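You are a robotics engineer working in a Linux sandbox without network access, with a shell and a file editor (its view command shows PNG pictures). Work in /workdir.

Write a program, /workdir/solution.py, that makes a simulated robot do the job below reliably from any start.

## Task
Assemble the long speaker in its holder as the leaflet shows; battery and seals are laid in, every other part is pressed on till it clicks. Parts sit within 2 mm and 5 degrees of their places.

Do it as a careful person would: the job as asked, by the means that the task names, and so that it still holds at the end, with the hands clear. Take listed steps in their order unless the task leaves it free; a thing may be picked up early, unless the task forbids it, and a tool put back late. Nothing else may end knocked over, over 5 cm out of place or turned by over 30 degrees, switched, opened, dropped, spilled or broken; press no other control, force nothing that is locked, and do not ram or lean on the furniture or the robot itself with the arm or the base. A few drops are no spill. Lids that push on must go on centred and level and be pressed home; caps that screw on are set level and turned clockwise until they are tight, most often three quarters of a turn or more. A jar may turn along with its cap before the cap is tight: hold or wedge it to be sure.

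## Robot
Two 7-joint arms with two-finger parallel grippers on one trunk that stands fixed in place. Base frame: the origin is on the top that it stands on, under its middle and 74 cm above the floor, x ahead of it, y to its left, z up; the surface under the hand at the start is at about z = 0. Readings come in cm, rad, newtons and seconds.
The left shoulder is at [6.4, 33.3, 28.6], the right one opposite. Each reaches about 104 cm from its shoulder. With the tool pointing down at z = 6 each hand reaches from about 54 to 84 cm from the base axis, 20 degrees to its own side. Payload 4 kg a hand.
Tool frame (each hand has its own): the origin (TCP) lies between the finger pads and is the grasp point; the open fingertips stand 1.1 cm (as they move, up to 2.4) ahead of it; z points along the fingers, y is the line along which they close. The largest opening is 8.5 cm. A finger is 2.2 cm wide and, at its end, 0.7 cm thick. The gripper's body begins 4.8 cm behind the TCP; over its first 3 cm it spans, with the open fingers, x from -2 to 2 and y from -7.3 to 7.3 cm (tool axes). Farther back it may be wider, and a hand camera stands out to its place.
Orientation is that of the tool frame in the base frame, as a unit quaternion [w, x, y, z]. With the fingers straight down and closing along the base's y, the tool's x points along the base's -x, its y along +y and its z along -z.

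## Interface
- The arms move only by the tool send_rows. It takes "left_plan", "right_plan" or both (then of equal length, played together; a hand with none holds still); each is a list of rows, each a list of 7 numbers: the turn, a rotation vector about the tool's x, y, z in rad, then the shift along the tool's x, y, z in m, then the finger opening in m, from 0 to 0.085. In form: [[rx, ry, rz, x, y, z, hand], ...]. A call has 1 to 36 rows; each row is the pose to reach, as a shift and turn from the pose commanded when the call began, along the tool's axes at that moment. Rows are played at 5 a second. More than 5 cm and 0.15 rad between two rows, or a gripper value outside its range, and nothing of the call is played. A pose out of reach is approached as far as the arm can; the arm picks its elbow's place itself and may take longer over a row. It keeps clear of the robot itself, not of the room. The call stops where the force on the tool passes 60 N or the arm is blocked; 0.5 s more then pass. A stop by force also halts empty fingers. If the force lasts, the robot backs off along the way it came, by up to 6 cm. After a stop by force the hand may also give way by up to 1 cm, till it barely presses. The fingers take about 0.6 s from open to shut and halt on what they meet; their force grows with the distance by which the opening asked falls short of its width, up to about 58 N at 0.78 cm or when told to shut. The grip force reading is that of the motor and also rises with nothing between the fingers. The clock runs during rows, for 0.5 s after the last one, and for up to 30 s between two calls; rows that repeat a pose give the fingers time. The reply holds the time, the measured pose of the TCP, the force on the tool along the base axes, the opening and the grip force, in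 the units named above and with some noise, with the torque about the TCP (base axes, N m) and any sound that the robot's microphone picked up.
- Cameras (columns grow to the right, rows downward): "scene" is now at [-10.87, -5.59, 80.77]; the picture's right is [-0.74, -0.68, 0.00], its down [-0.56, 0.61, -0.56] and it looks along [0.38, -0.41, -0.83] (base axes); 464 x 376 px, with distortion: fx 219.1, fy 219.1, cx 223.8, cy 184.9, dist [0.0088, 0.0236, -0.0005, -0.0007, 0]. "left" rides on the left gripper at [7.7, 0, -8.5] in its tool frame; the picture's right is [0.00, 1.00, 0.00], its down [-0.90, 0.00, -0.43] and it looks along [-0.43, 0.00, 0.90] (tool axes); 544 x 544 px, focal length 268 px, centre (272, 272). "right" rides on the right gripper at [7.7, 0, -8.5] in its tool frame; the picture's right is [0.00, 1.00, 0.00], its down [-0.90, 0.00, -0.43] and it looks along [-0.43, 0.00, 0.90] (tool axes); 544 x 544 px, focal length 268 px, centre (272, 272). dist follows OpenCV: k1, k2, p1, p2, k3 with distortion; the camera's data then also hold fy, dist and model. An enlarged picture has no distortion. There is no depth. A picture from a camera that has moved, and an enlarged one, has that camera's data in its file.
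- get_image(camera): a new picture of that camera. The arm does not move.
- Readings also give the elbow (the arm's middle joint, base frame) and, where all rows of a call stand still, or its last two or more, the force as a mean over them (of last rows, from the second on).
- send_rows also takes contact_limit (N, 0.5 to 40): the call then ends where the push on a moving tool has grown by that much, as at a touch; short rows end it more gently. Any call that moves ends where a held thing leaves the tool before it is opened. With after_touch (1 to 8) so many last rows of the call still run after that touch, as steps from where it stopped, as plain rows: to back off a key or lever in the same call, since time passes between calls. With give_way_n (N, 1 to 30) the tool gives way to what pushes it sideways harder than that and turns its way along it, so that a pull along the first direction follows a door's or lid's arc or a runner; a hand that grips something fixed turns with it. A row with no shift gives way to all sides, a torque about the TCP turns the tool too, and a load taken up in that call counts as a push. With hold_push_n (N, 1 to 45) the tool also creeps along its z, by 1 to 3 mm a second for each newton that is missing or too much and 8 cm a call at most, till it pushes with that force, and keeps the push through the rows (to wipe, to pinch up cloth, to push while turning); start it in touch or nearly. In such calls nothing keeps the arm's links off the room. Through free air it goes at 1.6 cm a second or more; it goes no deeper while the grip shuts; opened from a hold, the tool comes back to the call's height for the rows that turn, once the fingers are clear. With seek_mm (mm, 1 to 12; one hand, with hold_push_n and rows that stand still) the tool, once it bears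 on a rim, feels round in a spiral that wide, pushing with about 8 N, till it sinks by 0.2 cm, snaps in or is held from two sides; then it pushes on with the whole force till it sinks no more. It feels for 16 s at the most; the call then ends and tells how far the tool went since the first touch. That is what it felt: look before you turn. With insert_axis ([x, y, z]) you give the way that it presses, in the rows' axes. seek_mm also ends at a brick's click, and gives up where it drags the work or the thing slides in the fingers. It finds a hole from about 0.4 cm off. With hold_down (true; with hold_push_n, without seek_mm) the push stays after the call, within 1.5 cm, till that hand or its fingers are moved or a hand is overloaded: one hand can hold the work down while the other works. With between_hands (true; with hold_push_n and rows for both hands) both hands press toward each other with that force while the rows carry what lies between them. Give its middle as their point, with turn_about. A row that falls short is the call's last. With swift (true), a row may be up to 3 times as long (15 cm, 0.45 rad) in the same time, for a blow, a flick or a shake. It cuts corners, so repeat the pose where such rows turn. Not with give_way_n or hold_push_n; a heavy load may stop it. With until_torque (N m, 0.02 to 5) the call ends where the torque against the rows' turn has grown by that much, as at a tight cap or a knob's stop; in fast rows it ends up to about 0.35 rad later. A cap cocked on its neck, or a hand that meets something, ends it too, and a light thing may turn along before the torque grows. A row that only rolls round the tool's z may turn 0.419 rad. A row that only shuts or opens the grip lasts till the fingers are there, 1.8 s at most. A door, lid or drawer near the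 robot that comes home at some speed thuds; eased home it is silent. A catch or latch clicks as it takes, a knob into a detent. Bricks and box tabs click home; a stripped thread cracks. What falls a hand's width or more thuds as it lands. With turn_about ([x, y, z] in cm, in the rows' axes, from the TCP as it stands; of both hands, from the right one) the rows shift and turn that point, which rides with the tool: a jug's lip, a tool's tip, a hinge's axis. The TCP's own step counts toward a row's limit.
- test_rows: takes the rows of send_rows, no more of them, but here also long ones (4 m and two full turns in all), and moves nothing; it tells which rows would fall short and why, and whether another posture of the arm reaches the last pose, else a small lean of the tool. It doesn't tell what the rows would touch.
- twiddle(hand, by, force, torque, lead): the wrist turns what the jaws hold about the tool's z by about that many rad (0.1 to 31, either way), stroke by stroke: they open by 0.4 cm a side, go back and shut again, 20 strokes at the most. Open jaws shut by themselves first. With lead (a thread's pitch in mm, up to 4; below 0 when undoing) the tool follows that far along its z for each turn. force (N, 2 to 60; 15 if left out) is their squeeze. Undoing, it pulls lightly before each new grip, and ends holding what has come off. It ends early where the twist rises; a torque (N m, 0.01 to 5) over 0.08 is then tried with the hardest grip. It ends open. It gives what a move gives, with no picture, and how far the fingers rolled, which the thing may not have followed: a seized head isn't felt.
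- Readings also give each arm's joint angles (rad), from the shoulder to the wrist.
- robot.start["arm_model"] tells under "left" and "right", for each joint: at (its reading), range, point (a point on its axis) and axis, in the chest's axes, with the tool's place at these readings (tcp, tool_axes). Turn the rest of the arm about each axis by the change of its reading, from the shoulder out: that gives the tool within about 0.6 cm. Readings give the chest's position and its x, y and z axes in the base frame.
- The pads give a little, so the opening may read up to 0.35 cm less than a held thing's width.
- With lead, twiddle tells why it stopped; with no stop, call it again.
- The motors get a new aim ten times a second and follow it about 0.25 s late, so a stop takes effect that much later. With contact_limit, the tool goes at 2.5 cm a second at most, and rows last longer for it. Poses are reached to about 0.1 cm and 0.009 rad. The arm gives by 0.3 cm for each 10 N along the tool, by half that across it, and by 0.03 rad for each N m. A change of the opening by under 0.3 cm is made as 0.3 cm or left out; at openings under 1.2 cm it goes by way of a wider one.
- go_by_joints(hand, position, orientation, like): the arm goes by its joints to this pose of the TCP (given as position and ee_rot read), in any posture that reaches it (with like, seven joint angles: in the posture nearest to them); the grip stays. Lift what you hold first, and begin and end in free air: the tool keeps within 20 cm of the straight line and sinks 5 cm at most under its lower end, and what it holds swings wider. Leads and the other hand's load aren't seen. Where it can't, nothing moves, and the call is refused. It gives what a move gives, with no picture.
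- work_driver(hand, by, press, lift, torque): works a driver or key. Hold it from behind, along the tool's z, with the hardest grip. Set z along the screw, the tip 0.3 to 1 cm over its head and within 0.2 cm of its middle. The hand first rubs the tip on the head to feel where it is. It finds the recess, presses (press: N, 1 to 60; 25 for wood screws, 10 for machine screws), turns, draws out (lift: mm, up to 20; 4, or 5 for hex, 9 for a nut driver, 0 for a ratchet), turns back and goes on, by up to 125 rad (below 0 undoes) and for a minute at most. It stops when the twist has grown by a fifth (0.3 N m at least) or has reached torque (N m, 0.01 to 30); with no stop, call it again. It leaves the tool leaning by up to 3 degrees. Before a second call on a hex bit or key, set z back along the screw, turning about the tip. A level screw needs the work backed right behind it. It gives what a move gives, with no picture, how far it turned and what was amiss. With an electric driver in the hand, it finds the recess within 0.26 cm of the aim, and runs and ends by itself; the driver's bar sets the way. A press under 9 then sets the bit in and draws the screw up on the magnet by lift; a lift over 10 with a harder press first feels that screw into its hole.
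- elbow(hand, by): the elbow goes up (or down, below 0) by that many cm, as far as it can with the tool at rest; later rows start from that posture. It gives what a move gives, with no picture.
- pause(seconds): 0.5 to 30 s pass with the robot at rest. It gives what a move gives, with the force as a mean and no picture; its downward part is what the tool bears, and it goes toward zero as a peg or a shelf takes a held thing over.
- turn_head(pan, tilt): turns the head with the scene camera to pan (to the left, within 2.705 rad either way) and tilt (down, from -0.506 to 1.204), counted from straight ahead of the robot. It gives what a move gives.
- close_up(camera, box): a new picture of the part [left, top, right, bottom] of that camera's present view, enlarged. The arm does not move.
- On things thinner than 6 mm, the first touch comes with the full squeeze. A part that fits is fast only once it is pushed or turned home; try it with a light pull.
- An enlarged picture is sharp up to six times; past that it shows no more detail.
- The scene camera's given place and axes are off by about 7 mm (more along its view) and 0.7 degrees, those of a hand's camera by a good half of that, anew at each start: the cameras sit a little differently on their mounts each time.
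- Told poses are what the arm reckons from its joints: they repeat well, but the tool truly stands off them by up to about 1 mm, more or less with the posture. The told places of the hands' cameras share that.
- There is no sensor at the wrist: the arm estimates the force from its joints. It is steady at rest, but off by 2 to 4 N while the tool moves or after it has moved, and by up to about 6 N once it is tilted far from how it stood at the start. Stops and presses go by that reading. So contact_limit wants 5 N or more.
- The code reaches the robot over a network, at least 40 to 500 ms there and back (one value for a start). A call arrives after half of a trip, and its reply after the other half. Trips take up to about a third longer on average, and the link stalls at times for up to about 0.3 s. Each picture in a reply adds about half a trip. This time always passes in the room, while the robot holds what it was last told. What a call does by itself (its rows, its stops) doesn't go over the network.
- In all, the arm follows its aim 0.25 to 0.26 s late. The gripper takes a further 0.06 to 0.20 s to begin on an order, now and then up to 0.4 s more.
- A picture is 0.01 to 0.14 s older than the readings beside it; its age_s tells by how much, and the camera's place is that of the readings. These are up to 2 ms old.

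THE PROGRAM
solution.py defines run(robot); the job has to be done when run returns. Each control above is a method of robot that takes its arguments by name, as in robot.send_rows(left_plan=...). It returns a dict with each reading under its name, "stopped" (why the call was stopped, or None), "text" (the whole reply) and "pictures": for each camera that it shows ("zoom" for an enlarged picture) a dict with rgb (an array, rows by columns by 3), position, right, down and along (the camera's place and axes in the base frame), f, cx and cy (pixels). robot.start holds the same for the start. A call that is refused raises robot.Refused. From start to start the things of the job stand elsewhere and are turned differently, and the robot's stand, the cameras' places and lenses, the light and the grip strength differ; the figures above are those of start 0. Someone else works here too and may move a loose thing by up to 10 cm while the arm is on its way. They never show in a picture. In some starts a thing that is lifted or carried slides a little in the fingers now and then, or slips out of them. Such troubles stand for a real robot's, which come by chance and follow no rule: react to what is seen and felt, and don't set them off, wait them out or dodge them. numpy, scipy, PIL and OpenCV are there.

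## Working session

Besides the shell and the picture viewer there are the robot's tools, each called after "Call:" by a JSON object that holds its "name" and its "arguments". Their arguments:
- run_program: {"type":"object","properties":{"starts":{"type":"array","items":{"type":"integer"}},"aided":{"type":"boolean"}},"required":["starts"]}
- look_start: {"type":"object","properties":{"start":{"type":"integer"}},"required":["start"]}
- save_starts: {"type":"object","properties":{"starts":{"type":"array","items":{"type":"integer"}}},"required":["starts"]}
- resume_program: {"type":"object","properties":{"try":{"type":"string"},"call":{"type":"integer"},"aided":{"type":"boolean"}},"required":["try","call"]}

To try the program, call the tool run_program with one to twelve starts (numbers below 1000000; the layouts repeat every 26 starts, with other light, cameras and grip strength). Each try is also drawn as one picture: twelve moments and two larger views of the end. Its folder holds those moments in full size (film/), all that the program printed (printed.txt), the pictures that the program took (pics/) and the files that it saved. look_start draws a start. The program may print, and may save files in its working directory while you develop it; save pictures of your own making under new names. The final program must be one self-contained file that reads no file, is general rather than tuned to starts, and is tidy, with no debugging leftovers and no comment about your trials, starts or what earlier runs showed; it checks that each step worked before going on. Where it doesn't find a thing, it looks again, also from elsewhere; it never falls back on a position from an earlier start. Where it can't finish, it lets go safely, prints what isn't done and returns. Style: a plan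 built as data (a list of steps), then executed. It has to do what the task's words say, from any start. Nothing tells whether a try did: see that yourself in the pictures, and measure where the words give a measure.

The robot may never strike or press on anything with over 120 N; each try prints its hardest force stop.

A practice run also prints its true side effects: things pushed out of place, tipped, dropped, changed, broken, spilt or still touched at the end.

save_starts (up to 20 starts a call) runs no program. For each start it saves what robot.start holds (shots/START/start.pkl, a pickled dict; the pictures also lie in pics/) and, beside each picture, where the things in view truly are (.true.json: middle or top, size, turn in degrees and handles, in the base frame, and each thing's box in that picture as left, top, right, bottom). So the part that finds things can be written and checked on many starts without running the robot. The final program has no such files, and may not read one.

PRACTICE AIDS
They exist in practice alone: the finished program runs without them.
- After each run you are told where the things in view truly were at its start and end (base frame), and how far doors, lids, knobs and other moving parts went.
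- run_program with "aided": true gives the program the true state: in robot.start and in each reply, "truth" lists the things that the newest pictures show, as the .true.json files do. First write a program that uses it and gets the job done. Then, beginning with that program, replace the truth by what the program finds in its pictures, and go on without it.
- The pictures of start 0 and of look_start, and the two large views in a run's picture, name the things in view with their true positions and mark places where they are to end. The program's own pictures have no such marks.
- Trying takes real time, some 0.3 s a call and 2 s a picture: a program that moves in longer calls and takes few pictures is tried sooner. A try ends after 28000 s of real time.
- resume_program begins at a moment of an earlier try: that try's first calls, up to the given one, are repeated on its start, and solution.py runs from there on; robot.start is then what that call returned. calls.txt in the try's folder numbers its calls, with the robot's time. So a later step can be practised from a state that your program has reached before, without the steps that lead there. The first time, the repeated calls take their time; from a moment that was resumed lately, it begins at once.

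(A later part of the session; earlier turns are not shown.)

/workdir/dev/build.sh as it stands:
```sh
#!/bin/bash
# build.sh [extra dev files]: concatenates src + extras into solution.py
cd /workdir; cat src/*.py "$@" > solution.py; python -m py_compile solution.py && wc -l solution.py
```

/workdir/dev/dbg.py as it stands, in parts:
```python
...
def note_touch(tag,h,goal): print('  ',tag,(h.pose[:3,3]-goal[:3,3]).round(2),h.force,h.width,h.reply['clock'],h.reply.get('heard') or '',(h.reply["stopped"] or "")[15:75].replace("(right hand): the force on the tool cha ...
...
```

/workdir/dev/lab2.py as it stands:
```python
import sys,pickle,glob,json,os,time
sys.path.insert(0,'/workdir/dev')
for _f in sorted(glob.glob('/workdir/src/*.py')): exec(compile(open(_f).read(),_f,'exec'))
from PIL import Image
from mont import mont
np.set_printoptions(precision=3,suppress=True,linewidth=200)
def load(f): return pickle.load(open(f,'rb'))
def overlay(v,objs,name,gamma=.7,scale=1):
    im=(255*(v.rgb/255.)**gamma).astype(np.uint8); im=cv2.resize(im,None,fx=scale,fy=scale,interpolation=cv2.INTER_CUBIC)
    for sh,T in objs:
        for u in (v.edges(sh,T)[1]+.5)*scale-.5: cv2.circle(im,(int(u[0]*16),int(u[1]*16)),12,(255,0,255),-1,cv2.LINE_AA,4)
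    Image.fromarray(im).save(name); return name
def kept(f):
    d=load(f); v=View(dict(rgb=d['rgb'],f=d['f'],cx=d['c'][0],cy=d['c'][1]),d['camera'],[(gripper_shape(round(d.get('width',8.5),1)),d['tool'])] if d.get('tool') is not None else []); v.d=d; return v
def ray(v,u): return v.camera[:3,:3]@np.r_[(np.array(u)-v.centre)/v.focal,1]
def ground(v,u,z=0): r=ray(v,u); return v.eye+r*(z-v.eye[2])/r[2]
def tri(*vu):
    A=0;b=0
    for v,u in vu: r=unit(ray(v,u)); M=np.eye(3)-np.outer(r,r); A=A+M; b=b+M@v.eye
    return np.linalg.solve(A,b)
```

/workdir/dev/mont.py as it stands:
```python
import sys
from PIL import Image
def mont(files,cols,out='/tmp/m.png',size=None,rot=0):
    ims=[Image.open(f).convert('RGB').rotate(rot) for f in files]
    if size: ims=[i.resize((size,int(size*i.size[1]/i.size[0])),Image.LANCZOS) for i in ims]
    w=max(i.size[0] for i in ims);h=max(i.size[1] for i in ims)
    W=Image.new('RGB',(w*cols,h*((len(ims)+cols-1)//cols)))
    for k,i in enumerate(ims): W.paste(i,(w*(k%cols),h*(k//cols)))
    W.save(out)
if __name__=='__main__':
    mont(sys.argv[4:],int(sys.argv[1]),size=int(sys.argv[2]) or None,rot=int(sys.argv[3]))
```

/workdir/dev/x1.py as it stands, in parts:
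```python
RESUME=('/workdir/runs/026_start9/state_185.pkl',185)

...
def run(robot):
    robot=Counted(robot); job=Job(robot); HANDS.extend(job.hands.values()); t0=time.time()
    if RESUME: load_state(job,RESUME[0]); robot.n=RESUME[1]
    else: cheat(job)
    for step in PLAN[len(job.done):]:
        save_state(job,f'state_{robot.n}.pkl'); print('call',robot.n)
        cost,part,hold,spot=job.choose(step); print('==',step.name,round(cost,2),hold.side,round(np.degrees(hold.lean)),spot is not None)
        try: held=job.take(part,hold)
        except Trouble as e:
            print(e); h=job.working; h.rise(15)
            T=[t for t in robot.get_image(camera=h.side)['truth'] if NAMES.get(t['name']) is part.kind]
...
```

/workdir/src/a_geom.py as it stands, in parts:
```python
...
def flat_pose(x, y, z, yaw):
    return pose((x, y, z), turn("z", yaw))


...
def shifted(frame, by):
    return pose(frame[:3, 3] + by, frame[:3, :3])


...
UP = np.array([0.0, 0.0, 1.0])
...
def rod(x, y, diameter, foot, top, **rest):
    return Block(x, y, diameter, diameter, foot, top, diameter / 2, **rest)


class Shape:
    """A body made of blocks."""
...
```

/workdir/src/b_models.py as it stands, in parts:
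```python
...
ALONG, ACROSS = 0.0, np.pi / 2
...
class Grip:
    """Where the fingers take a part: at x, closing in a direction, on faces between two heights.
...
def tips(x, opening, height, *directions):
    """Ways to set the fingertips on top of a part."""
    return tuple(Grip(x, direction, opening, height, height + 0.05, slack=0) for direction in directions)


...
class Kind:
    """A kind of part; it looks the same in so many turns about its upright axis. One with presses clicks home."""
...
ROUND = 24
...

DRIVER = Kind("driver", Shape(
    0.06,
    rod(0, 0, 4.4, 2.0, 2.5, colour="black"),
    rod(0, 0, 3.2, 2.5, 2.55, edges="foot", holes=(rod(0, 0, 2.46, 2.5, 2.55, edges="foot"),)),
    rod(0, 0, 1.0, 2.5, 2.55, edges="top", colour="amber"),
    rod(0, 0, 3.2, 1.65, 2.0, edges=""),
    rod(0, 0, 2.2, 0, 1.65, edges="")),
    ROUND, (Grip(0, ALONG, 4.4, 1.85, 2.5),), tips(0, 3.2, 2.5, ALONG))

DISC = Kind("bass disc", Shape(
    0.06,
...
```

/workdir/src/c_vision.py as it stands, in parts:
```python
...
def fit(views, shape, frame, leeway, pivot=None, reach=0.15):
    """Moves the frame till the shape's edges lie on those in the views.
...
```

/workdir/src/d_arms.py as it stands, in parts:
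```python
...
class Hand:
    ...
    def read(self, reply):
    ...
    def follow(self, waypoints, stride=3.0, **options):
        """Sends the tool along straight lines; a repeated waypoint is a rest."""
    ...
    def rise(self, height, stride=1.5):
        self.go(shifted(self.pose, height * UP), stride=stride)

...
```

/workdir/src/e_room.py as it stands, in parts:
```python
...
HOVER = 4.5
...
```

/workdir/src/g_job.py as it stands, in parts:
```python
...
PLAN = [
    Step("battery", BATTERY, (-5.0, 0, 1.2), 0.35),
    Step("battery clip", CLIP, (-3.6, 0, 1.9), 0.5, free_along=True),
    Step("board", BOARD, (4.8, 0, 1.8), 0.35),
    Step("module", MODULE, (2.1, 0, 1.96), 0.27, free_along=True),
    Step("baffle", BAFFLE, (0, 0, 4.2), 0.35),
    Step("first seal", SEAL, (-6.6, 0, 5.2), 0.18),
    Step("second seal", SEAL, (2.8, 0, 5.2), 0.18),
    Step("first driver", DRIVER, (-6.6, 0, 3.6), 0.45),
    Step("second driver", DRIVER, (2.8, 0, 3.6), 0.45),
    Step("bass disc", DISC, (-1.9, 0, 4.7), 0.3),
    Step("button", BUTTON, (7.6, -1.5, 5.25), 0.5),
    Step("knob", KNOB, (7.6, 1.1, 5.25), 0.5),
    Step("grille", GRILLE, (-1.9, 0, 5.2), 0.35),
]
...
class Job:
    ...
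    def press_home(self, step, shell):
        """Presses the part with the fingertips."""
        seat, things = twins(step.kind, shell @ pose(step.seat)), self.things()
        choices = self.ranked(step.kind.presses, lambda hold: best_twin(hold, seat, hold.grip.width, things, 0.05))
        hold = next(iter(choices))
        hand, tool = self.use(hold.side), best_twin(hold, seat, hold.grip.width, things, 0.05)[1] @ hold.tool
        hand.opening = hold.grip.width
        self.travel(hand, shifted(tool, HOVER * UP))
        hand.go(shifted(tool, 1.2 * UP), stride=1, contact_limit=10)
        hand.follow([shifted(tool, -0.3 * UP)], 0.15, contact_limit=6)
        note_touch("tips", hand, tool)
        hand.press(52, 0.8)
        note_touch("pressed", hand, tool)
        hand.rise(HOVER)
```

Call:
{"name": "resume_program", "arguments": {"try": "026_start9", "call": 185, "aided": true}}

```text
start 9: the program ran to its end; ended at 561 s after 110 calls; force stops 0; side effects: none; picture: runs/028_start9/film.png
truly, at the start (base frame, cm): battery pack middle [26.8, -32.6, 0.8], turned -43.0 degrees; orange seal middle [37.0, -78.1, 0.2], turned -42.0 degrees; orange seal middle [12.5, -53.9, 0.2], turned -170.0 degrees; white battery clip middle [19.9, -30.4, 0.7], turned 134.0 degrees; circuit board middle [15.9, -45.7, 2.2], turned 175.0 degrees; red wireless module middle [49.6, -54.0, 0.5], turned 14.0 degrees; black baffle middle [41.6, -32.4, 0.9], turned -103.0 degrees; bar driver middle [38.4, -66.8, 1.3], turned 64.0 degrees; bar driver middle [22.7, -68.1, 1.3], turned -176.0 degrees; silver bass disc middle [9.8, -67.4, 0.8], turned 119.0 degrees; ribbed volume knob middle [39.2, -91.4, 0.8], turned 32.0 degrees; orange power button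 middle [40.5, -85.9, 0.6], turned 20.0 degrees; long grille middle [47.3, -66.6, 0.8], turned 103.0 degrees; header card middle [36.5, -18.8, 7.4], turned -180.0 degrees; short divider middle [43.6, -9.2, 2.1], turned -180.0 degrees; price card middle [30.0, -12.4, 2.4], turned -180.0 degrees
truly, at the end (base frame, cm): battery pack middle [29.0, -44.9, 2.0], turned -90.0 degrees; orange seal middle [29.0, -43.4, 5.5], turned -76.0 degrees; orange seal middle [28.9, -52.7, 5.5], turned 73.0 degrees; white battery clip middle [29.0, -46.4, 2.6], turned 90.0 degrees; circuit board middle [29.0, -54.8, 4.0], turned -90.0 degrees; red wireless module middle [29.0, -52.1, 2.5], turned -90.0 degrees; black baffle middle [29.0, -50.0, 5.1], turned -90.0 degrees; bar driver middle [29.0, -43.4, 5.2], turned -150.0 degrees; bar driver middle [29.0, -52.8, 5.2], turned -90.0 degrees; silver bass disc middle [9.8, -67.4, 0.8], turned 119.0 degrees; long grille middle [47.3, -66.6, 0.8], turned 103.0 degrees; long grey shell middle [29.0, -50.0, 2.8], turned -90.0 degrees; leaflet middle [62.9, -50.0, 13.3], turned -90.0 degrees; header card middle [36.5, -18.8, 7.4], turned -180.0 degrees; long divider middle [36.5, -15.6, 2.1], turned -180.0 degrees; price card middle [30.0, -12.4, 2.4], turned -180.0 degrees
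-0.02  0.21] [-0.6 -0.4  1.2] 3.17 498.1  9 (right hand): the force on the tool changed by a
     p [ 0.03 -0.02 -0.02] [-1.9  0.  11.3]  
     p [ 0.03  0.01 -0.16] [-3.7  0.7 22.4] snap 
   pressed [ 0.02 -0.    0.08] [-1.1 -0.3  0.4] 3.17 501.1  
  023_after match 0.60 [ 0.015  0.05   0.037  0.    -0.    -0.001] 
  024_seated match 0.57 [ 0.003 -0.008  0.052 -0.003 -0.006  0.002] 
  real 182
call 266
== second driver 0.28 right 0 False
  025_on_table match 0.58 [-0.119 -0.108 -0.055  0.002 -0.     0.   ] 
  026_gripped match 0.52 [-0.033  0.027 -0.048  0.004  0.    -0.   ] w 4.39 F 19.8 t 521.5
  027_in_hand match 0.60 [-0.011  0.009 -0.027  0.007  0.005 -0.   ] w 4.39 F 20.3 t 528.4
  028_shell match 0.63 [-0.107  0.047  0.049 -0.     0.001 -0.   ] 
   touch [ 0.03 -0.05  0.31] [-1.2  0.4  1.7] 4.39 535.0  15 (right hand): the force on the tool changed by 
     p [ 0.01  0.   -0.01] [-1.7 -0.3  7.9]  
     p [ 0.04  0.   -0.09] [-2.8  0.5 16.6]  
   in grip [-0.01  0.03  0.3 ] [-1.1 -0.7  0.2] 4.39 538.0  
   up [-0.05  0.06  4.27] [-0.2 -0.7  0.2] 4.9 541.7  
   tips [-0.03 -0.01  0.29] [-0.2  0.8  1.1] 3.17 555.9  10 (right hand): the force on the tool changed by 
     p [ 0.04 -0.03 -0.02] [-1.2  1.5 10.3]  
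     p [ 0.1  -0.06 -0.05] [-2.2  2.1 22.8]  
     p [ 0.03 -0.03 -0.15] [-4.4  3.7 37.2] snap 
   pressed [ 0.03 -0.02  0.22] [ 1.5 -0.8  0.7] 2.99 560.4  
in run
    if step.kind.presses and h.clicks==clicks: job.press_home(step,shell); h=job.working
                                               ~~~~~~~~~~~~~~^^^^^^^^^^^^
  File "solution.py", line 1102, in press_home
    hand.rise(HOVER)
    ~~~~~~~~~^^^^^^^
  File "solution.py", line 618, in rise
    self.go(shifted(self.pose, height * UP), stride=stride)
    ~~~~~~~^^^^^^^^^^^^^^^^^^^^^^^^^^^^^^^^^^^^^^^^^^^^^^^^
  File "solution.py", line 602, in go
    raise Trouble(f"the {self.side} hand did not arrive: {stopped or 'it fell short'}")
<run_path>.Trouble: the right hand did not arrive: stopped in row 3 (right hand): the held thing left the tool; the commanded pose is now the measured one

left [13.233 59.004 38.573] aim [13.28 58.93 38.53] [ 1.246 -0.105  0.045  1.705  0.009  1.545 -0.01 ] [0.8 0.3 0. ] 3.92 1.90 times; it has an f, cx and cy of its own
right [ 29.014 -52.678  11.004] aim [ 28.938 -52.666  10.964] [-0.705  0.326 -0.01   2.25   0.005  0.571  0.852] [ 0.8 -0.9 -0.8] 3.24 stopped in row 3 (right hand): the held thing left the tool; the commanded pose is now the measured one
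```

```bash
cd /workdir; head -62 runs/028_start9/printed.txt | cut -c1-130; python dev/mont.py 4 400 0 runs/028_start9/{003_in_hand,005_over,006_touch,007_circled,008_after,014_over,015_touch,016_circled,017_after,021_in_hand,023_after,028_shell}.jpg || ls runs/028_start9/*.jpg
```

```text
call 185
== first seal 0.73 right 0 False
  001_on_table match 0.80 [ 0.06   0.079  0.041 -0.002 -0.    -0.   ] 
  002_gripped match 0.77 [ 0.015 -0.048  0.032  0.001  0.004 -0.   ] w 0.61 F 50.4 t 378.1
  003_in_hand match 0.76 [-0.     0.018  0.024  0.004  0.005  0.   ] w 0.61 F 50.5 t 386.0
  004_shell match 0.62 [-0.053 -0.022  0.038 -0.     0.     0.   ] 
   over [0.03 0.02 0.39] [-1.   0.2 -0.1] 0.61 390.5  
   touch [ 0.05 -0.01  0.1 ] [-0.1 -0.7  0.9] 0.61 392.6  6 (right hand): the force on the tool changed by a
   circled [-0.04  0.05  0.12] [-1.5 -0.8  0.5] 0.61 397.7  
   up [-0.02 -0.02  4.14] [-1.7  0.1 -1. ] 1.4 401.3  
  008_after match 0.62 [-0.079 -0.04   0.028 -0.     0.001 -0.002] 
  009_seated match 0.77 [ 0.036 -0.02   0.083 -0.003  0.003 -0.001] 
  real 59
call 210
== second seal 2.9 right 10 False
  010_on_table match 0.74 [-0.04   0.108 -0.002 -0.001  0.     0.   ] 
  011_gripped match 0.74 [-0.083  0.02  -0.007 -0.001  0.    -0.   ] w 0.25 F 45.4 t 420.8
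  012_in_hand match 0.76 [-0.001  0.011  0.006  0.005  0.003  0.001] w 0.25 F 45.8 t 429.2
  013_shell match 0.63 [-0.163  0.076  0.01  -0.     0.    -0.002] 
   over [0.02 0.   0.4 ] [ 0.5 -0.6  2.3] 0.25 433.8  
   touch [ 0.04 -0.02 -0.01] [-1.2 -0.7  5.8] 0.25 436.0  
   circled [-0.01 -0.02  0.05] [ 0.2 -0.4  0.3] 0.25 441.1  
   up [-0.01 -0.02  4.1 ] [ 0.3 -0.1  0.7] 1.4 444.9  
  017_after match 0.37 [-0.09   0.141  0.035 -0.     0.     0.   ] 
  018_seated match 0.74 [-0.094 -0.027  0.091  0.003  0.005  0.   ] 
  real 119
call 235
== first driver 0.28 right 0 False
  019_on_table match 0.60 [-0.041 -0.209 -0.063  0.002  0.     0.   ] 
  020_gripped match 0.56 [-0.049  0.059 -0.046  0.005  0.001  0.   ] w 4.39 F 19.3 t 461.4
  021_in_hand match 0.62 [-0.02  -0.015 -0.028  0.     0.006 -0.   ] w 4.39 F 19.8 t 470.9
  022_shell match 0.61 [-0.076  0.019  0.033 -0.    -0.    -0.001] 
   touch [0.02 0.03 0.24] [ 0.4 -0.6  1.1] 4.39 477.8  16 (right hand): the force on the tool changed by 
     p [ 0.03 -0.02 -0.03] [-0.7 -0.7 13.4]  
   in grip [0.05 0.02 0.24] [ 0.5 -0.6  0.3] 4.39 479.8  
   up [ 0.01 -0.01  4.27] [-1.8  0.2  0.1] 4.9 483.2  
   tips [ 0.01 -0.02  0.21] [-0.6 -0.4  1.2] 3.17 498.1  9 (right hand): the force on the tool changed by a
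     p [ 0.03 -0.02 -0.02] [-1.9  0.  11.3]  
     p [ 0.03  0.01 -0.16] [-3.7  0.7 22.4] snap 
   pressed [ 0.02 -0.    0.08] [-1.1 -0.3  0.4] 3.17 501.1  
  023_after match 0.60 [ 0.015  0.05   0.037  0.    -0.    -0.001] 
  024_seated match 0.57 [ 0.003 -0.008  0.052 -0.003 -0.006  0.002] 
  real 182
call 266
== second driver 0.28 right 0 False
  025_on_table match 0.58 [-0.119 -0.108 -0.055  0.002 -0.     0.   ] 
  026_gripped match 0.52 [-0.033  0.027 -0.048  0.004  0.    -0.   ] w 4.39 F 19.8 t 521.5
  027_in_hand match 0.60 [-0.011  0.009 -0.027  0.007  0.005 -0.   ] w 4.39 F 20.3 t 528.4
  028_shell match 0.63 [-0.107  0.047  0.049 -0.     0.001 -0.   ] 
   touch [ 0.03 -0.05  0.31] [-1.2  0.4  1.7] 4.39 535.0  15 (right hand): the force on the tool changed by 
     p [ 0.01  0.   -0.01] [-1.7 -0.3  7.9]  
     p [ 0.04  0.   -0.09] [-2.8  0.5 16.6]  
   in grip [-0.01  0.03  0.3 ] [-1.1 -0.7  0.2] 4.39 538.0  
   up [-0.05  0.06  4.27] [-0.2 -0.7  0.2] 4.9 541.7  
   tips [-0.03 -0.01  0.29] [-0.2  0.8  1.1] 3.17 555.9  10 (right hand): the force on the tool changed by 
     p [ 0.04 -0.03 -0.02] [-1.2  1.5 10.3]  
     p [ 0.1  -0.06 -0.05] [-2.2  2.1 22.8]  
     p [ 0.03 -0.03 -0.15] [-4.4  3.7 37.2] snap 
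   pressed [ 0.03 -0.02  0.22] [ 1.5 -0.8  0.7] 2.99 560.4  
in run
    if step.kind.presses and h.clicks==clicks: job.press_home(step,shell); h=job.working
                                               ~~~~~~~~~~~~~~^^^^^^^^^^^^
```

View /tmp/m.png

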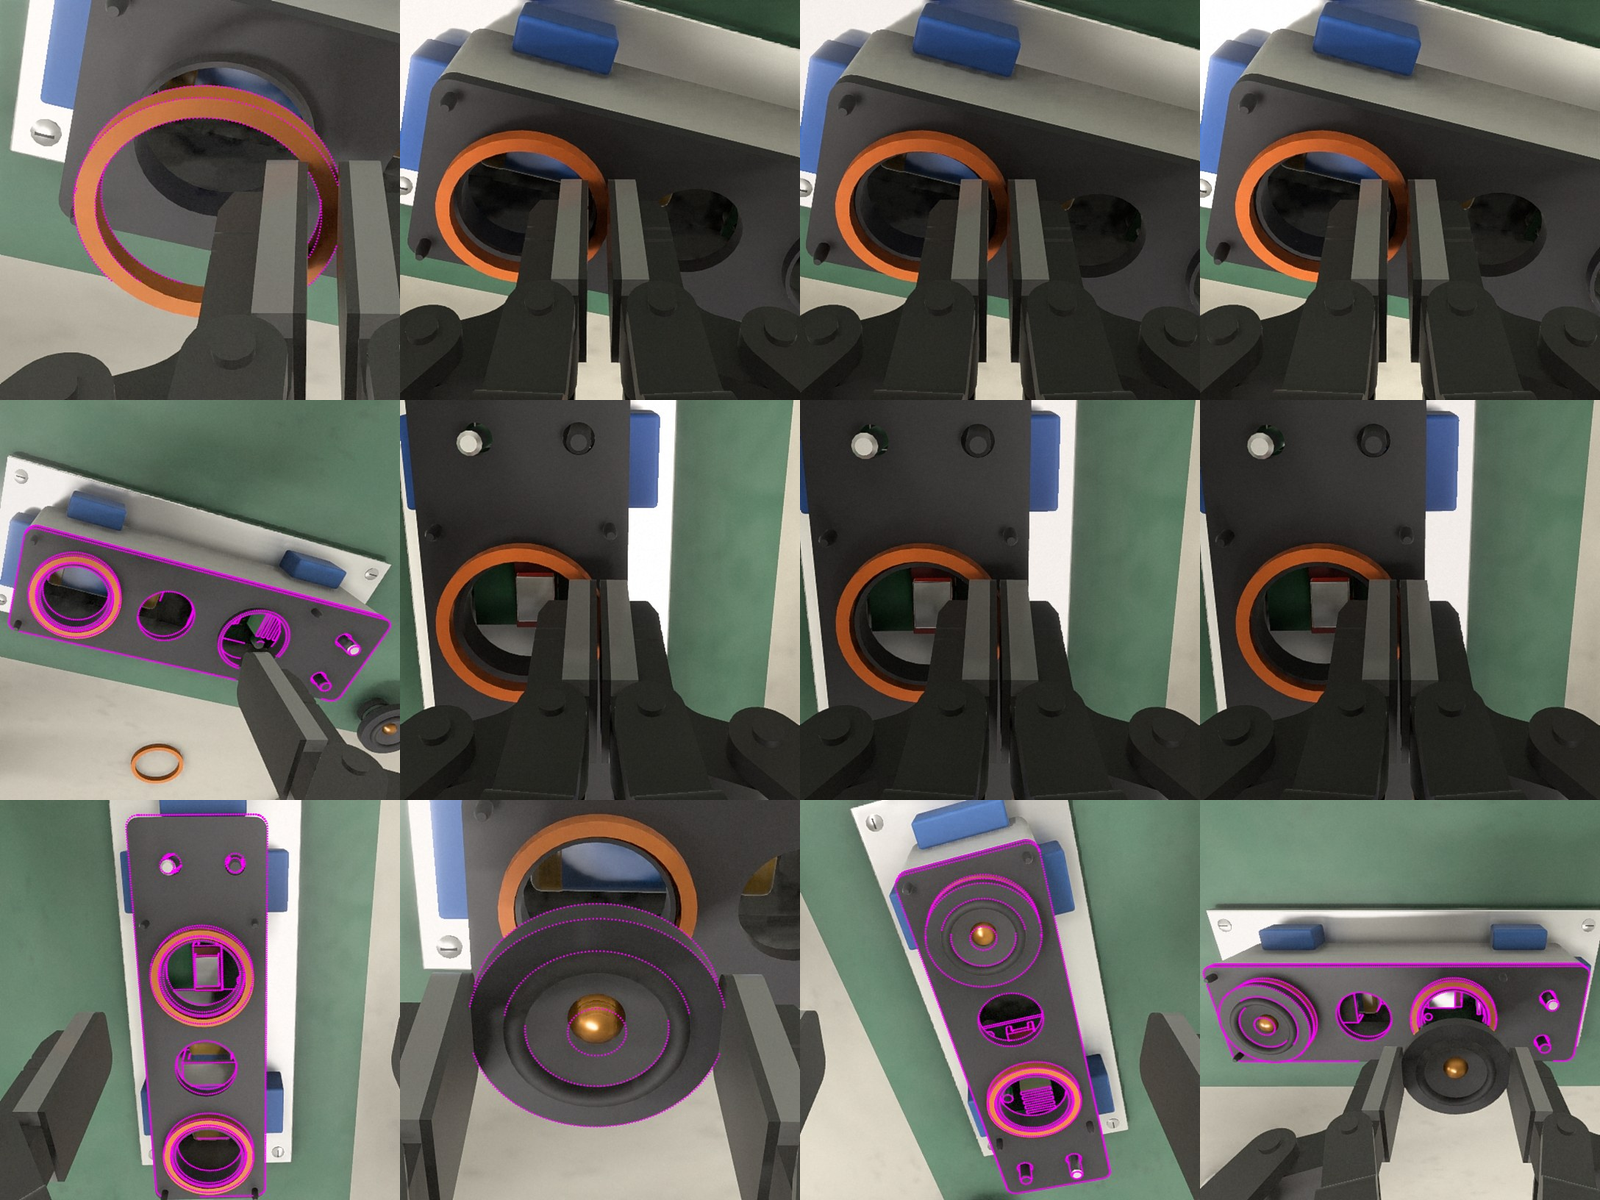

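```bash
cd /workdir
cat > dev/t9.py <<'EOF'
from lab2 import *
# driver model: scan feature heights with the frame pinned to the table
fs=glob.glob('/workdir/runs/02[58]_start9/*_on_table.pkl')+glob.glob('/workdir/runs/02[58]_start9/*_gripped.pkl')
V=[kept(f) for f in fs if any(k in f for k in ('028_start9/019','028_start9/020','028_start9/025','028_start9/026','025_start9/045','025_start9/046','025_start9/051','025_start9/052'))]
def score(sh):
    r=[fit([v],sh,flat_pose(*v.d['frame'][:2,3],0,0),(.3,.3,.001,.001,.001,0),reach=.2) for v in V]; return np.mean([x.match for x in r]).round(3)
for top in (2.2,2.25,2.3,2.35,2.4,2.5):
    print(top,[score(Shape(.06,rod(0,0,D,top-th,top))) for th in (.3,.4,.5) for D in (4.36,4.4)])
EOF
cd dev; python t9.py
```

```text
2.2 [np.float64(0.28), np.float64(0.298), np.float64(0.285), np.float64(0.316), np.float64(0.345), np.float64(0.391)]
2.25 [np.float64(0.29), np.float64(0.351), np.float64(0.298), np.float64(0.361), np.float64(0.361), np.float64(0.443)]
2.3 [np.float64(0.299), np.float64(0.441), np.float64(0.316), np.float64(0.448), np.float64(0.383), np.float64(0.536)]
2.35 [np.float64(0.338), np.float64(0.516), np.float64(0.353), np.float64(0.538), np.float64(0.427), np.float64(0.622)]
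2.4 [np.float64(0.424), np.float64(0.534), np.float64(0.43), np.float64(0.567), np.float64(0.516), np.float64(0.632)]
2.5 [np.float64(0.528), np.float64(0.432), np.float64(0.559), np.float64(0.489), np.float64(0.624), np.float64(0.465)]
```

```bash
cd /workdir/dev; cat >> t9.py <<'EOF'
print('extras')
F=[fit([v],Shape(.06,rod(0,0,4.4,1.87,2.37)),flat_pose(*v.d['frame'][:2,3],0,0),(.3,.3,.001,.001,.001,0),reach=.2).frame for v in V]
for z in (2.2,2.3,2.37,2.45,2.55):
    row=[]
    for D in (.9,1.0,1.1,2.2,2.3,2.4,2.5,2.6,3.1,3.2,3.3,3.4):
        sh=Shape(.06,rod(0,0,D,z,z+.01,edges='top')); row.append(np.mean([fit([v],sh,f,[.001]*6,reach=.021).match for v,f in zip(V,F)]))
    print(z,np.array(row).round(2))
EOF
sed -i 's/^for top in (2.2.*/for top in ():/' t9.py; python t9.py
```

```text
extras
2.2 [0.43 0.3  0.28 0.17 0.2  0.22 0.23 0.27 0.35 0.31 0.26 0.22]
2.3 [0.3  0.27 0.26 0.1  0.21 0.26 0.35 0.43 0.37 0.33 0.3  0.26]
2.37 [0.23 0.27 0.22 0.08 0.14 0.29 0.6  0.29 0.25 0.49 0.33 0.24]
2.45 [0.21 0.18 0.25 0.1  0.13 0.48 0.42 0.38 0.33 0.54 0.31 0.18]
2.55 [0.19 0.19 0.18 0.19 0.27 0.28 0.44 0.39 0.46 0.33 0.24 0.18]
```

```bash
cd /workdir; python - <<'EOF'
s=open('src/b_models.py').read()
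a=s.index('DRIVER = '); b=s.index('DISC = ')
s=s[:a]+'''DRIVER = Kind("driver", Shape(
    0.06,
    rod(0, 0, 4.4, 1.87, 2.37, colour="black"),
    rod(0, 0, 3.22, 2.37, 2.4, edges="top", holes=(rod(0, 0, 2.5, 2.36, 2.38, edges="top"),)),
    rod(0, 0, 1.0, 2.37, 2.45, edges="", colour="amber"),
    rod(0, 0, 3.2, 1.55, 1.87, edges=""),
    rod(0, 0, 2.2, 0, 1.55, edges="")),
    ROUND, (Grip(0, ALONG, 4.4, 1.9, 2.37),), tips(0, 3.3, 2.37, ALONG))

'''+s[b:]
open('src/b_models.py','w').write(s)
s=open('src/g_job.py').read()
s=s.replace("(0, 0, 4.2)","(0, 0, 4.23)").replace(", 5.2), 0.18",", 5.23), 0.18").replace(", 0, 3.6)",", 0, 3.78)").replace("(-1.9, 0, 4.7)","(-1.9, 0, 4.73)").replace("(-1.9, 0, 5.2)","(-1.9, 0, 5.23)")
s=s.replace('''        note_touch("pressed", hand, tool)
        hand.rise(HOVER)''','''        note_touch("pressed", hand, tool)
        hand.follow([shifted(hand.pose, 1.0 * UP)], 0.5)
        hand.rise(HOVER - 1)''')
open('src/g_job.py','w').write(s)
s=open('dev/x1.py').read()
s=s.replace("RESUME=('/workdir/runs/026_start9/state_185.pkl',185)","RESUME=('/workdir/runs/028_start9/state_266.pkl',295)")
s=s.replace("robot.n=RESUME[1]","robot.n=RESUME[1]; job.done=tuple(PLAN[:9]); job.loose=[p for p in job.loose if p.kind is not DRIVER]; job.working.rise(3)")
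open('dev/x1.py','w').write(s)
EOF
tail -1 runs/028_start9/calls.txt; dev/build.sh dev/dbg.py dev/x1.py
```

```text
295 561.3 s send_rows
1200 solution.py
```

Call:
{"name": "resume_program", "arguments": {"try": "028_start9", "call": 295, "aided": true}}

```text
start 9: the program ran to its end; ended at 791 s after 132 calls; force stops 0; side effects: none; picture: runs/029_start9/film.png
truly, at the start (base frame, cm): battery pack middle [26.8, -32.6, 0.8], turned -43.0 degrees; orange seal middle [37.0, -78.1, 0.2], turned -42.0 degrees; orange seal middle [12.5, -53.9, 0.2], turned -170.0 degrees; white battery clip middle [19.9, -30.4, 0.7], turned 134.0 degrees; circuit board middle [15.9, -45.7, 2.2], turned 175.0 degrees; red wireless module middle [49.6, -54.0, 0.5], turned 14.0 degrees; black baffle middle [41.6, -32.4, 0.9], turned -103.0 degrees; bar driver middle [38.4, -66.8, 1.3], turned 64.0 degrees; bar driver middle [22.7, -68.1, 1.3], turned -176.0 degrees; silver bass disc middle [9.8, -67.4, 0.8], turned 119.0 degrees; ribbed volume knob middle [39.2, -91.4, 0.8], turned 32.0 degrees; orange power button middle [40.5, -85.9, 0.6], turned 20.0 degrees; long grille middle [47.3, -66.6, 0.8], turned 103.0 degrees; header card middle [36.5, -18.8, 7.4], turned -180.0 degrees; short divider middle [43.6, -9.2, 2.1], turned -180.0 degrees; price card middle [30.0, -12.4, 2.4], turned -180.0 degrees
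truly, at the end (base frame, cm): orange seal middle [29.0, -43.4, 5.5], turned -76.0 degrees; circuit board middle [29.0, -54.8, 4.0], turned -90.0 degrees; black baffle middle [29.0, -50.0, 5.1], turned -90.0 degrees; bar driver middle [29.0, -43.4, 5.2], turned -150.0 degrees; ribbed volume knob middle [30.0, -57.6, 6.2], turned -150.0 degrees; orange power button middle [27.4, -57.6, 6.0], turned 177.0 degrees; long grille middle [29.0, -48.1, 6.1], turned 90.0 degrees; long grey shell middle [29.0, -50.0, 2.8], turned -90.0 degrees; header card middle [36.5, -18.8, 7.4], turned -180.0 degrees; leaflet middle [62.9, -50.0, 13.3], turned -90.0 degrees; long divider middle [36.5, -15.6, 2.1], turned -180.0 degrees; price card middle [30.0, -12.4, 2.4], turned -180.0 degrees; short divider middle [29.4, -9.2, 2.1], turned -180.0 degrees; torn driver middle [18.0, 78.0, 1.3], turned -90.0 degrees; short divider middle [43.6, -9.2, 2.1], turned -180.0 degrees
atch 0.62 [-0.011 -0.231 -0.003 -0.     0.001  0.   ] 
  014_gripped match 0.49 [ 0.006  0.043 -0.034  0.     0.001 -0.   ] w 1.94 F 19.0 t 695.6
  015_in_hand match 0.63 [ 0.033 -0.094 -0.064 -0.063  0.002  0.   ] w 1.94 F 19.2 t 706.5
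  016_shell match 0.66 [-0.098 -0.002  0.05  -0.     0.001 -0.002] 
   touch [ 0.01 -0.02  0.74] [-0.6 -0.1  1.4] 1.94 712.2  13 (right hand): the force on the tool changed by 
   hop [-0.    0.06] [0.01 0.07 0.77] [-2.2  0.7  8.7] 1.94 714.1  
   hop [-0.06 -0.  ] [-0.06 -0.    0.49] [0.  0.2 0.5] 1.94 715.9  
   touch [-0.04 -0.03  0.11] [0.  0.5 1.4] 1.94 717.6  5 (right hand): the force on the tool changed by a
     p [ 0.03 -0.02 -0.05] [-0.8  1.4 10.1]  
     p [ 0.04 -0.01 -0.08] [-0.8  0.7 13.1]  
   in grip [-0.03 -0.    0.07] [ 0.3 -0.6  1.2] 1.94 720.6  
   up [-0.05  0.05  4.12] [-0.2  1.2 -0.6] 2.48 724.1  
   tips [ 0.   -0.05  0.19] [-0.6  0.2  2.1] 0.0 736.0  10 (right hand): the force on the tool changed by 
     p [ 0.02 -0.02 -0.03] [-1.   0.2 10.1]  
     p [ 0.03 -0.04 -0.13] [-3.2  2.4 22.2] snap 
   pressed [-0.06  0.    0.16] [-0.7 -0.1  1.3] 0.0 739.1  
  017_after match 0.65 [-0.123  0.007  0.042 -0.    -0.    -0.001] 
  018_seated match 0.61 [ 0.005 -0.059 -0.068 -0.007  0.011 -0.005] 
  real 193
call 396
== grille 0.0 right 0 False
  019_on_table match 0.85 [ 0.148 -0.166 -0.012 -0.    -0.001 -0.006] 
  020_gripped match 0.83 [-0.01   0.003 -0.01  -0.002 -0.002 -0.004] w 5.62 F 20.1 t 755.3
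  021_in_hand match 0.80 [-0.003  0.002 -0.004 -0.001 -0.    -0.001] w 5.62 F 19.9 t 760.9
  022_shell match 0.68 [-0.191  0.065 -0.02   0.001  0.001 -0.001] 
   touch [0.04 0.04 0.19] [-1.9  0.   1.7] 5.62 767.6  17 (right hand): the force on the tool changed by 
     p [ 0.02 -0.02 -0.01] [-2.7  0.2  8.8]  
     p [ 0.02 -0.03 -0.02] [-3.3 -0.2 17. ]  
   in grip [-0.01  0.06  0.27] [-1.6 -0.9  0.5] 5.62 770.6  
   up [-0.01 -0.02  4.25] [-1.1  0.4 -0.5] 6.41 774.2  
   tips [-0.02 -0.01  0.07] [-0.9  0.1  2.3] 4.39 781.5  10 (right hand): the force on the tool changed by 
     p [ 0.02  0.   -0.03] [-2.2  1.2 12. ]  
     p [ 0.04 -0.01 -0.04] [-3.1  2.5 22.7]  
     p [ 0.01 -0.01 -0.04] [-4.4  4.5 39.6]  
     p [ 0.02 -0.01 -0.05] [-6.5  2.8 52. ]  
   pressed [-0.04  0.    0.14] [-1.   0.8  1.1] 4.43 787.1  2 (right hand): the held thing left the tool; the 
  023_after match 0.52 [-0.077  0.06   0.012 -0.001  0.     0.002] 
  024_seated match 0.76 [-0.112  0.013  0.011  0.008  0.003  0.002] 
  real 241
```

```bash
cd /workdir && ls && wc -l src/*.py dev/*.py && cat runs/029_start9/printed.txt | head -120
```

```text
__pycache__
dev
pics
runs
shots
solution.py
src
start0
  195 src/a_geom.py
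  192 src/b_models.py
  100 src/c_vision.py
  182 src/d_arms.py
  157 src/e_room.py
  277 src/g_job.py
   75 dev/base.py
   13 dev/cal1.py
   18 dev/cal2.py
   39 dev/cal3.py
   38 dev/cal4.py
   24 dev/cal5.py
   13 dev/cal6.py
   12 dev/cal7.py
   47 dev/dbg.py
   15 dev/e1.py
  107 dev/lab.py
   20 dev/lab2.py
   11 dev/mont.py
    9 dev/t1.py
   37 dev/t2.py
   18 dev/t3.py
   10 dev/t4.py
   13 dev/t5.py
   39 dev/t6.py
   13 dev/t7.py
   11 dev/t8.py
   15 dev/t9.py
   50 dev/x1.py
   18 dev/x2.py
   18 dev/x3.py
 1786 total
call 296
== bass disc 0.0 right 0 False
  001_on_table match 0.66 [-0.085 -0.241 -0.008  0.001  0.     0.   ] 
  002_gripped match 0.71 [-0.047  0.028 -0.021 -0.001  0.001 -0.   ] w 2.23 F 24.5 t 574.6
  003_in_hand match 0.70 [ 0.001 -0.005 -0.005 -0.003  0.003  0.   ] w 2.23 F 24.7 t 586.3
  004_shell match 0.64 [-0.036 -0.029  0.032  0.    -0.    -0.002] 
   touch [0.   0.01 0.15] [0.1 0.  1.7] 2.23 592.8  16 (right hand): the force on the tool changed by 
     p [ 0.03 -0.01 -0.02] [-0.5  0.1 10.2]  
     p [ 0.03 -0.02 -0.03] [-0.9  1.7 16.6]  
   in grip [-0.04  0.04  0.2 ] [ 0.2 -0.6  0.6] 2.23 595.8  
   up [-0.02  0.04  4.23] [-0.1 -0.9 -0.5] 2.74 599.7  
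   tips [0.03 0.02 0.12] [-1.1  0.3  0.4] 0.0 612.0  9 (right hand): the force on the tool changed by a
     p [ 0.05 -0.03 -0.03] [-2.   1.5 10.6]  
     p [ 0.01  0.   -0.15] [-4.4  1.7 22.1] snap 
   pressed [-0.05  0.03 -0.01] [-1.4  0.   0.6] 0.0 615.2  
  005_after match 0.63 [-0.11  -0.046  0.019  0.     0.    -0.001] 
  006_seated match 0.64 [-0.005  0.012  0.043 -0.006 -0.     0.   ] 
  real 61
call 328
== button 0.38 right 0 False
  007_on_table match 0.69 [ 0.038 -0.275  0.004 -0.    -0.    -0.   ] 
  008_gripped match 0.61 [-0.055  0.019 -0.044 -0.003 -0.001 -0.   ] w 1.4 F 24.0 t 639.2
  009_in_hand match 0.66 [-0.001 -0.001  0.016 -0.027 -0.002 -0.   ] w 1.4 F 24.0 t 649.0
  010_shell match 0.65 [-0.111  0.017  0.04   0.     0.001 -0.001] 
   touch [0.   0.01 0.19] [-0.5  0.1  2.3] 1.4 655.6  16 (right hand): the force on the tool changed by 
     p [ 0.02 -0.04 -0.03] [-1.3  0.7 10.1]  
     p [ 0.03 -0.03 -0.04] [-0.9  0.4 14.7]  
   in grip [ 0.02 -0.02  0.23] [-0.7 -0.2  0.9] 1.4 658.6  
   up [-0.03  0.06  4.29] [-0.8 -0.9 -0.5] 1.91 662.1  
   tips [ 0.02 -0.08  0.2 ] [-0.5 -0.6  1.2] 0.0 675.3  11 (right hand): the force on the tool changed by 
     p [ 0.    0.   -0.04] [-0.6 -0.6  9. ]  
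     p [ 0.01 -0.04 -0.19] [-3.   0.9 22.8] snap 
   pressed [-0.02 -0.03  0.06] [ 0.  -0.8  1.1] 0.0 678.3  
  011_after match 0.48 [-0.15   0.102  0.033 -0.     0.    -0.002] 
  012_seated match 0.74 [ 0.086 -0.014  0.24   0.005  0.006 -0.001] 
  real 123
call 361
== knob 0.05 right 0 False
  013_on_table match 0.62 [-0.011 -0.231 -0.003 -0.     0.001  0.   ] 
  014_gripped match 0.49 [ 0.006  0.043 -0.034  0.     0.001 -0.   ] w 1.94 F 19.0 t 695.6
  015_in_hand match 0.63 [ 0.033 -0.094 -0.064 -0.063  0.002  0.   ] w 1.94 F 19.2 t 706.5
  016_shell match 0.66 [-0.098 -0.002  0.05  -0.     0.001 -0.002] 
   touch [ 0.01 -0.02  0.74] [-0.6 -0.1  1.4] 1.94 712.2  13 (right hand): the force on the tool changed by 
   hop [-0.    0.06] [0.01 0.07 0.77] [-2.2  0.7  8.7] 1.94 714.1  
   hop [-0.06 -0.  ] [-0.06 -0.    0.49] [0.  0.2 0.5] 1.94 715.9  
   touch [-0.04 -0.03  0.11] [0.  0.5 1.4] 1.94 717.6  5 (right hand): the force on the tool changed by a
     p [ 0.03 -0.02 -0.05] [-0.8  1.4 10.1]  
     p [ 0.04 -0.01 -0.08] [-0.8  0.7 13.1]  
   in grip [-0.03 -0.    0.07] [ 0.3 -0.6  1.2] 1.94 720.6  
   up [-0.05  0.05  4.12] [-0.2  1.2 -0.6] 2.48 724.1  
   tips [ 0.   -0.05  0.19] [-0.6  0.2  2.1] 0.0 736.0  10 (right hand): the force on the tool changed by 
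     p [ 0.02 -0.02 -0.03] [-1.   0.2 10.1]  
     p [ 0.03 -0.04 -0.13] [-3.2  2.4 22.2] snap 
   pressed [-0.06  0.    0.16] [-0.7 -0.1  1.3] 0.0 739.1  
  017_after match 0.65 [-0.123  0.007  0.042 -0.    -0.    -0.001] 
  018_seated match 0.61 [ 0.005 -0.059 -0.068 -0.007  0.011 -0.005] 
  real 193
call 396
== grille 0.0 right 0 False
  019_on_table match 0.85 [ 0.148 -0.166 -0.012 -0.    -0.001 -0.006] 
  020_gripped match 0.83 [-0.01   0.003 -0.01  -0.002 -0.002 -0.004] w 5.62 F 20.1 t 755.3
  021_in_hand match 0.80 [-0.003  0.002 -0.004 -0.001 -0.    -0.001] w 5.62 F 19.9 t 760.9
  022_shell match 0.68 [-0.191  0.065 -0.02   0.001  0.001 -0.001] 
   touch [0.04 0.04 0.19] [-1.9  0.   1.7] 5.62 767.6  17 (right hand): the force on the tool changed by 
     p [ 0.02 -0.02 -0.01] [-2.7  0.2  8.8]  
     p [ 0.02 -0.03 -0.02] [-3.3 -0.2 17. ]  
   in grip [-0.01  0.06  0.27] [-1.6 -0.9  0.5] 5.62 770.6  
   up [-0.01 -0.02  4.25] [-1.1  0.4 -0.5] 6.41 774.2  
   tips [-0.02 -0.01  0.07] [-0.9  0.1  2.3] 4.39 781.5  10 (right hand): the force on the tool changed by 
     p [ 0.02  0.   -0.03] [-2.2  1.2 12. ]  
     p [ 0.04 -0.01 -0.04] [-3.1  2.5 22.7]  
     p [ 0.01 -0.01 -0.04] [-4.4  4.5 39.6]  
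     p [ 0.02 -0.01 -0.05] [-6.5  2.8 52. ]  
   pressed [-0.04  0.    0.14] [-1.   0.8  1.1] 4.43 787.1  2 (right hand): the held thing left the tool; the 
  023_after match 0.52 [-0.077  0.06   0.012 -0.001  0.     0.002] 
  024_seated match 0.76 [-0.112  0.013  0.011  0.008  0.003  0.002] 
  real 241
```

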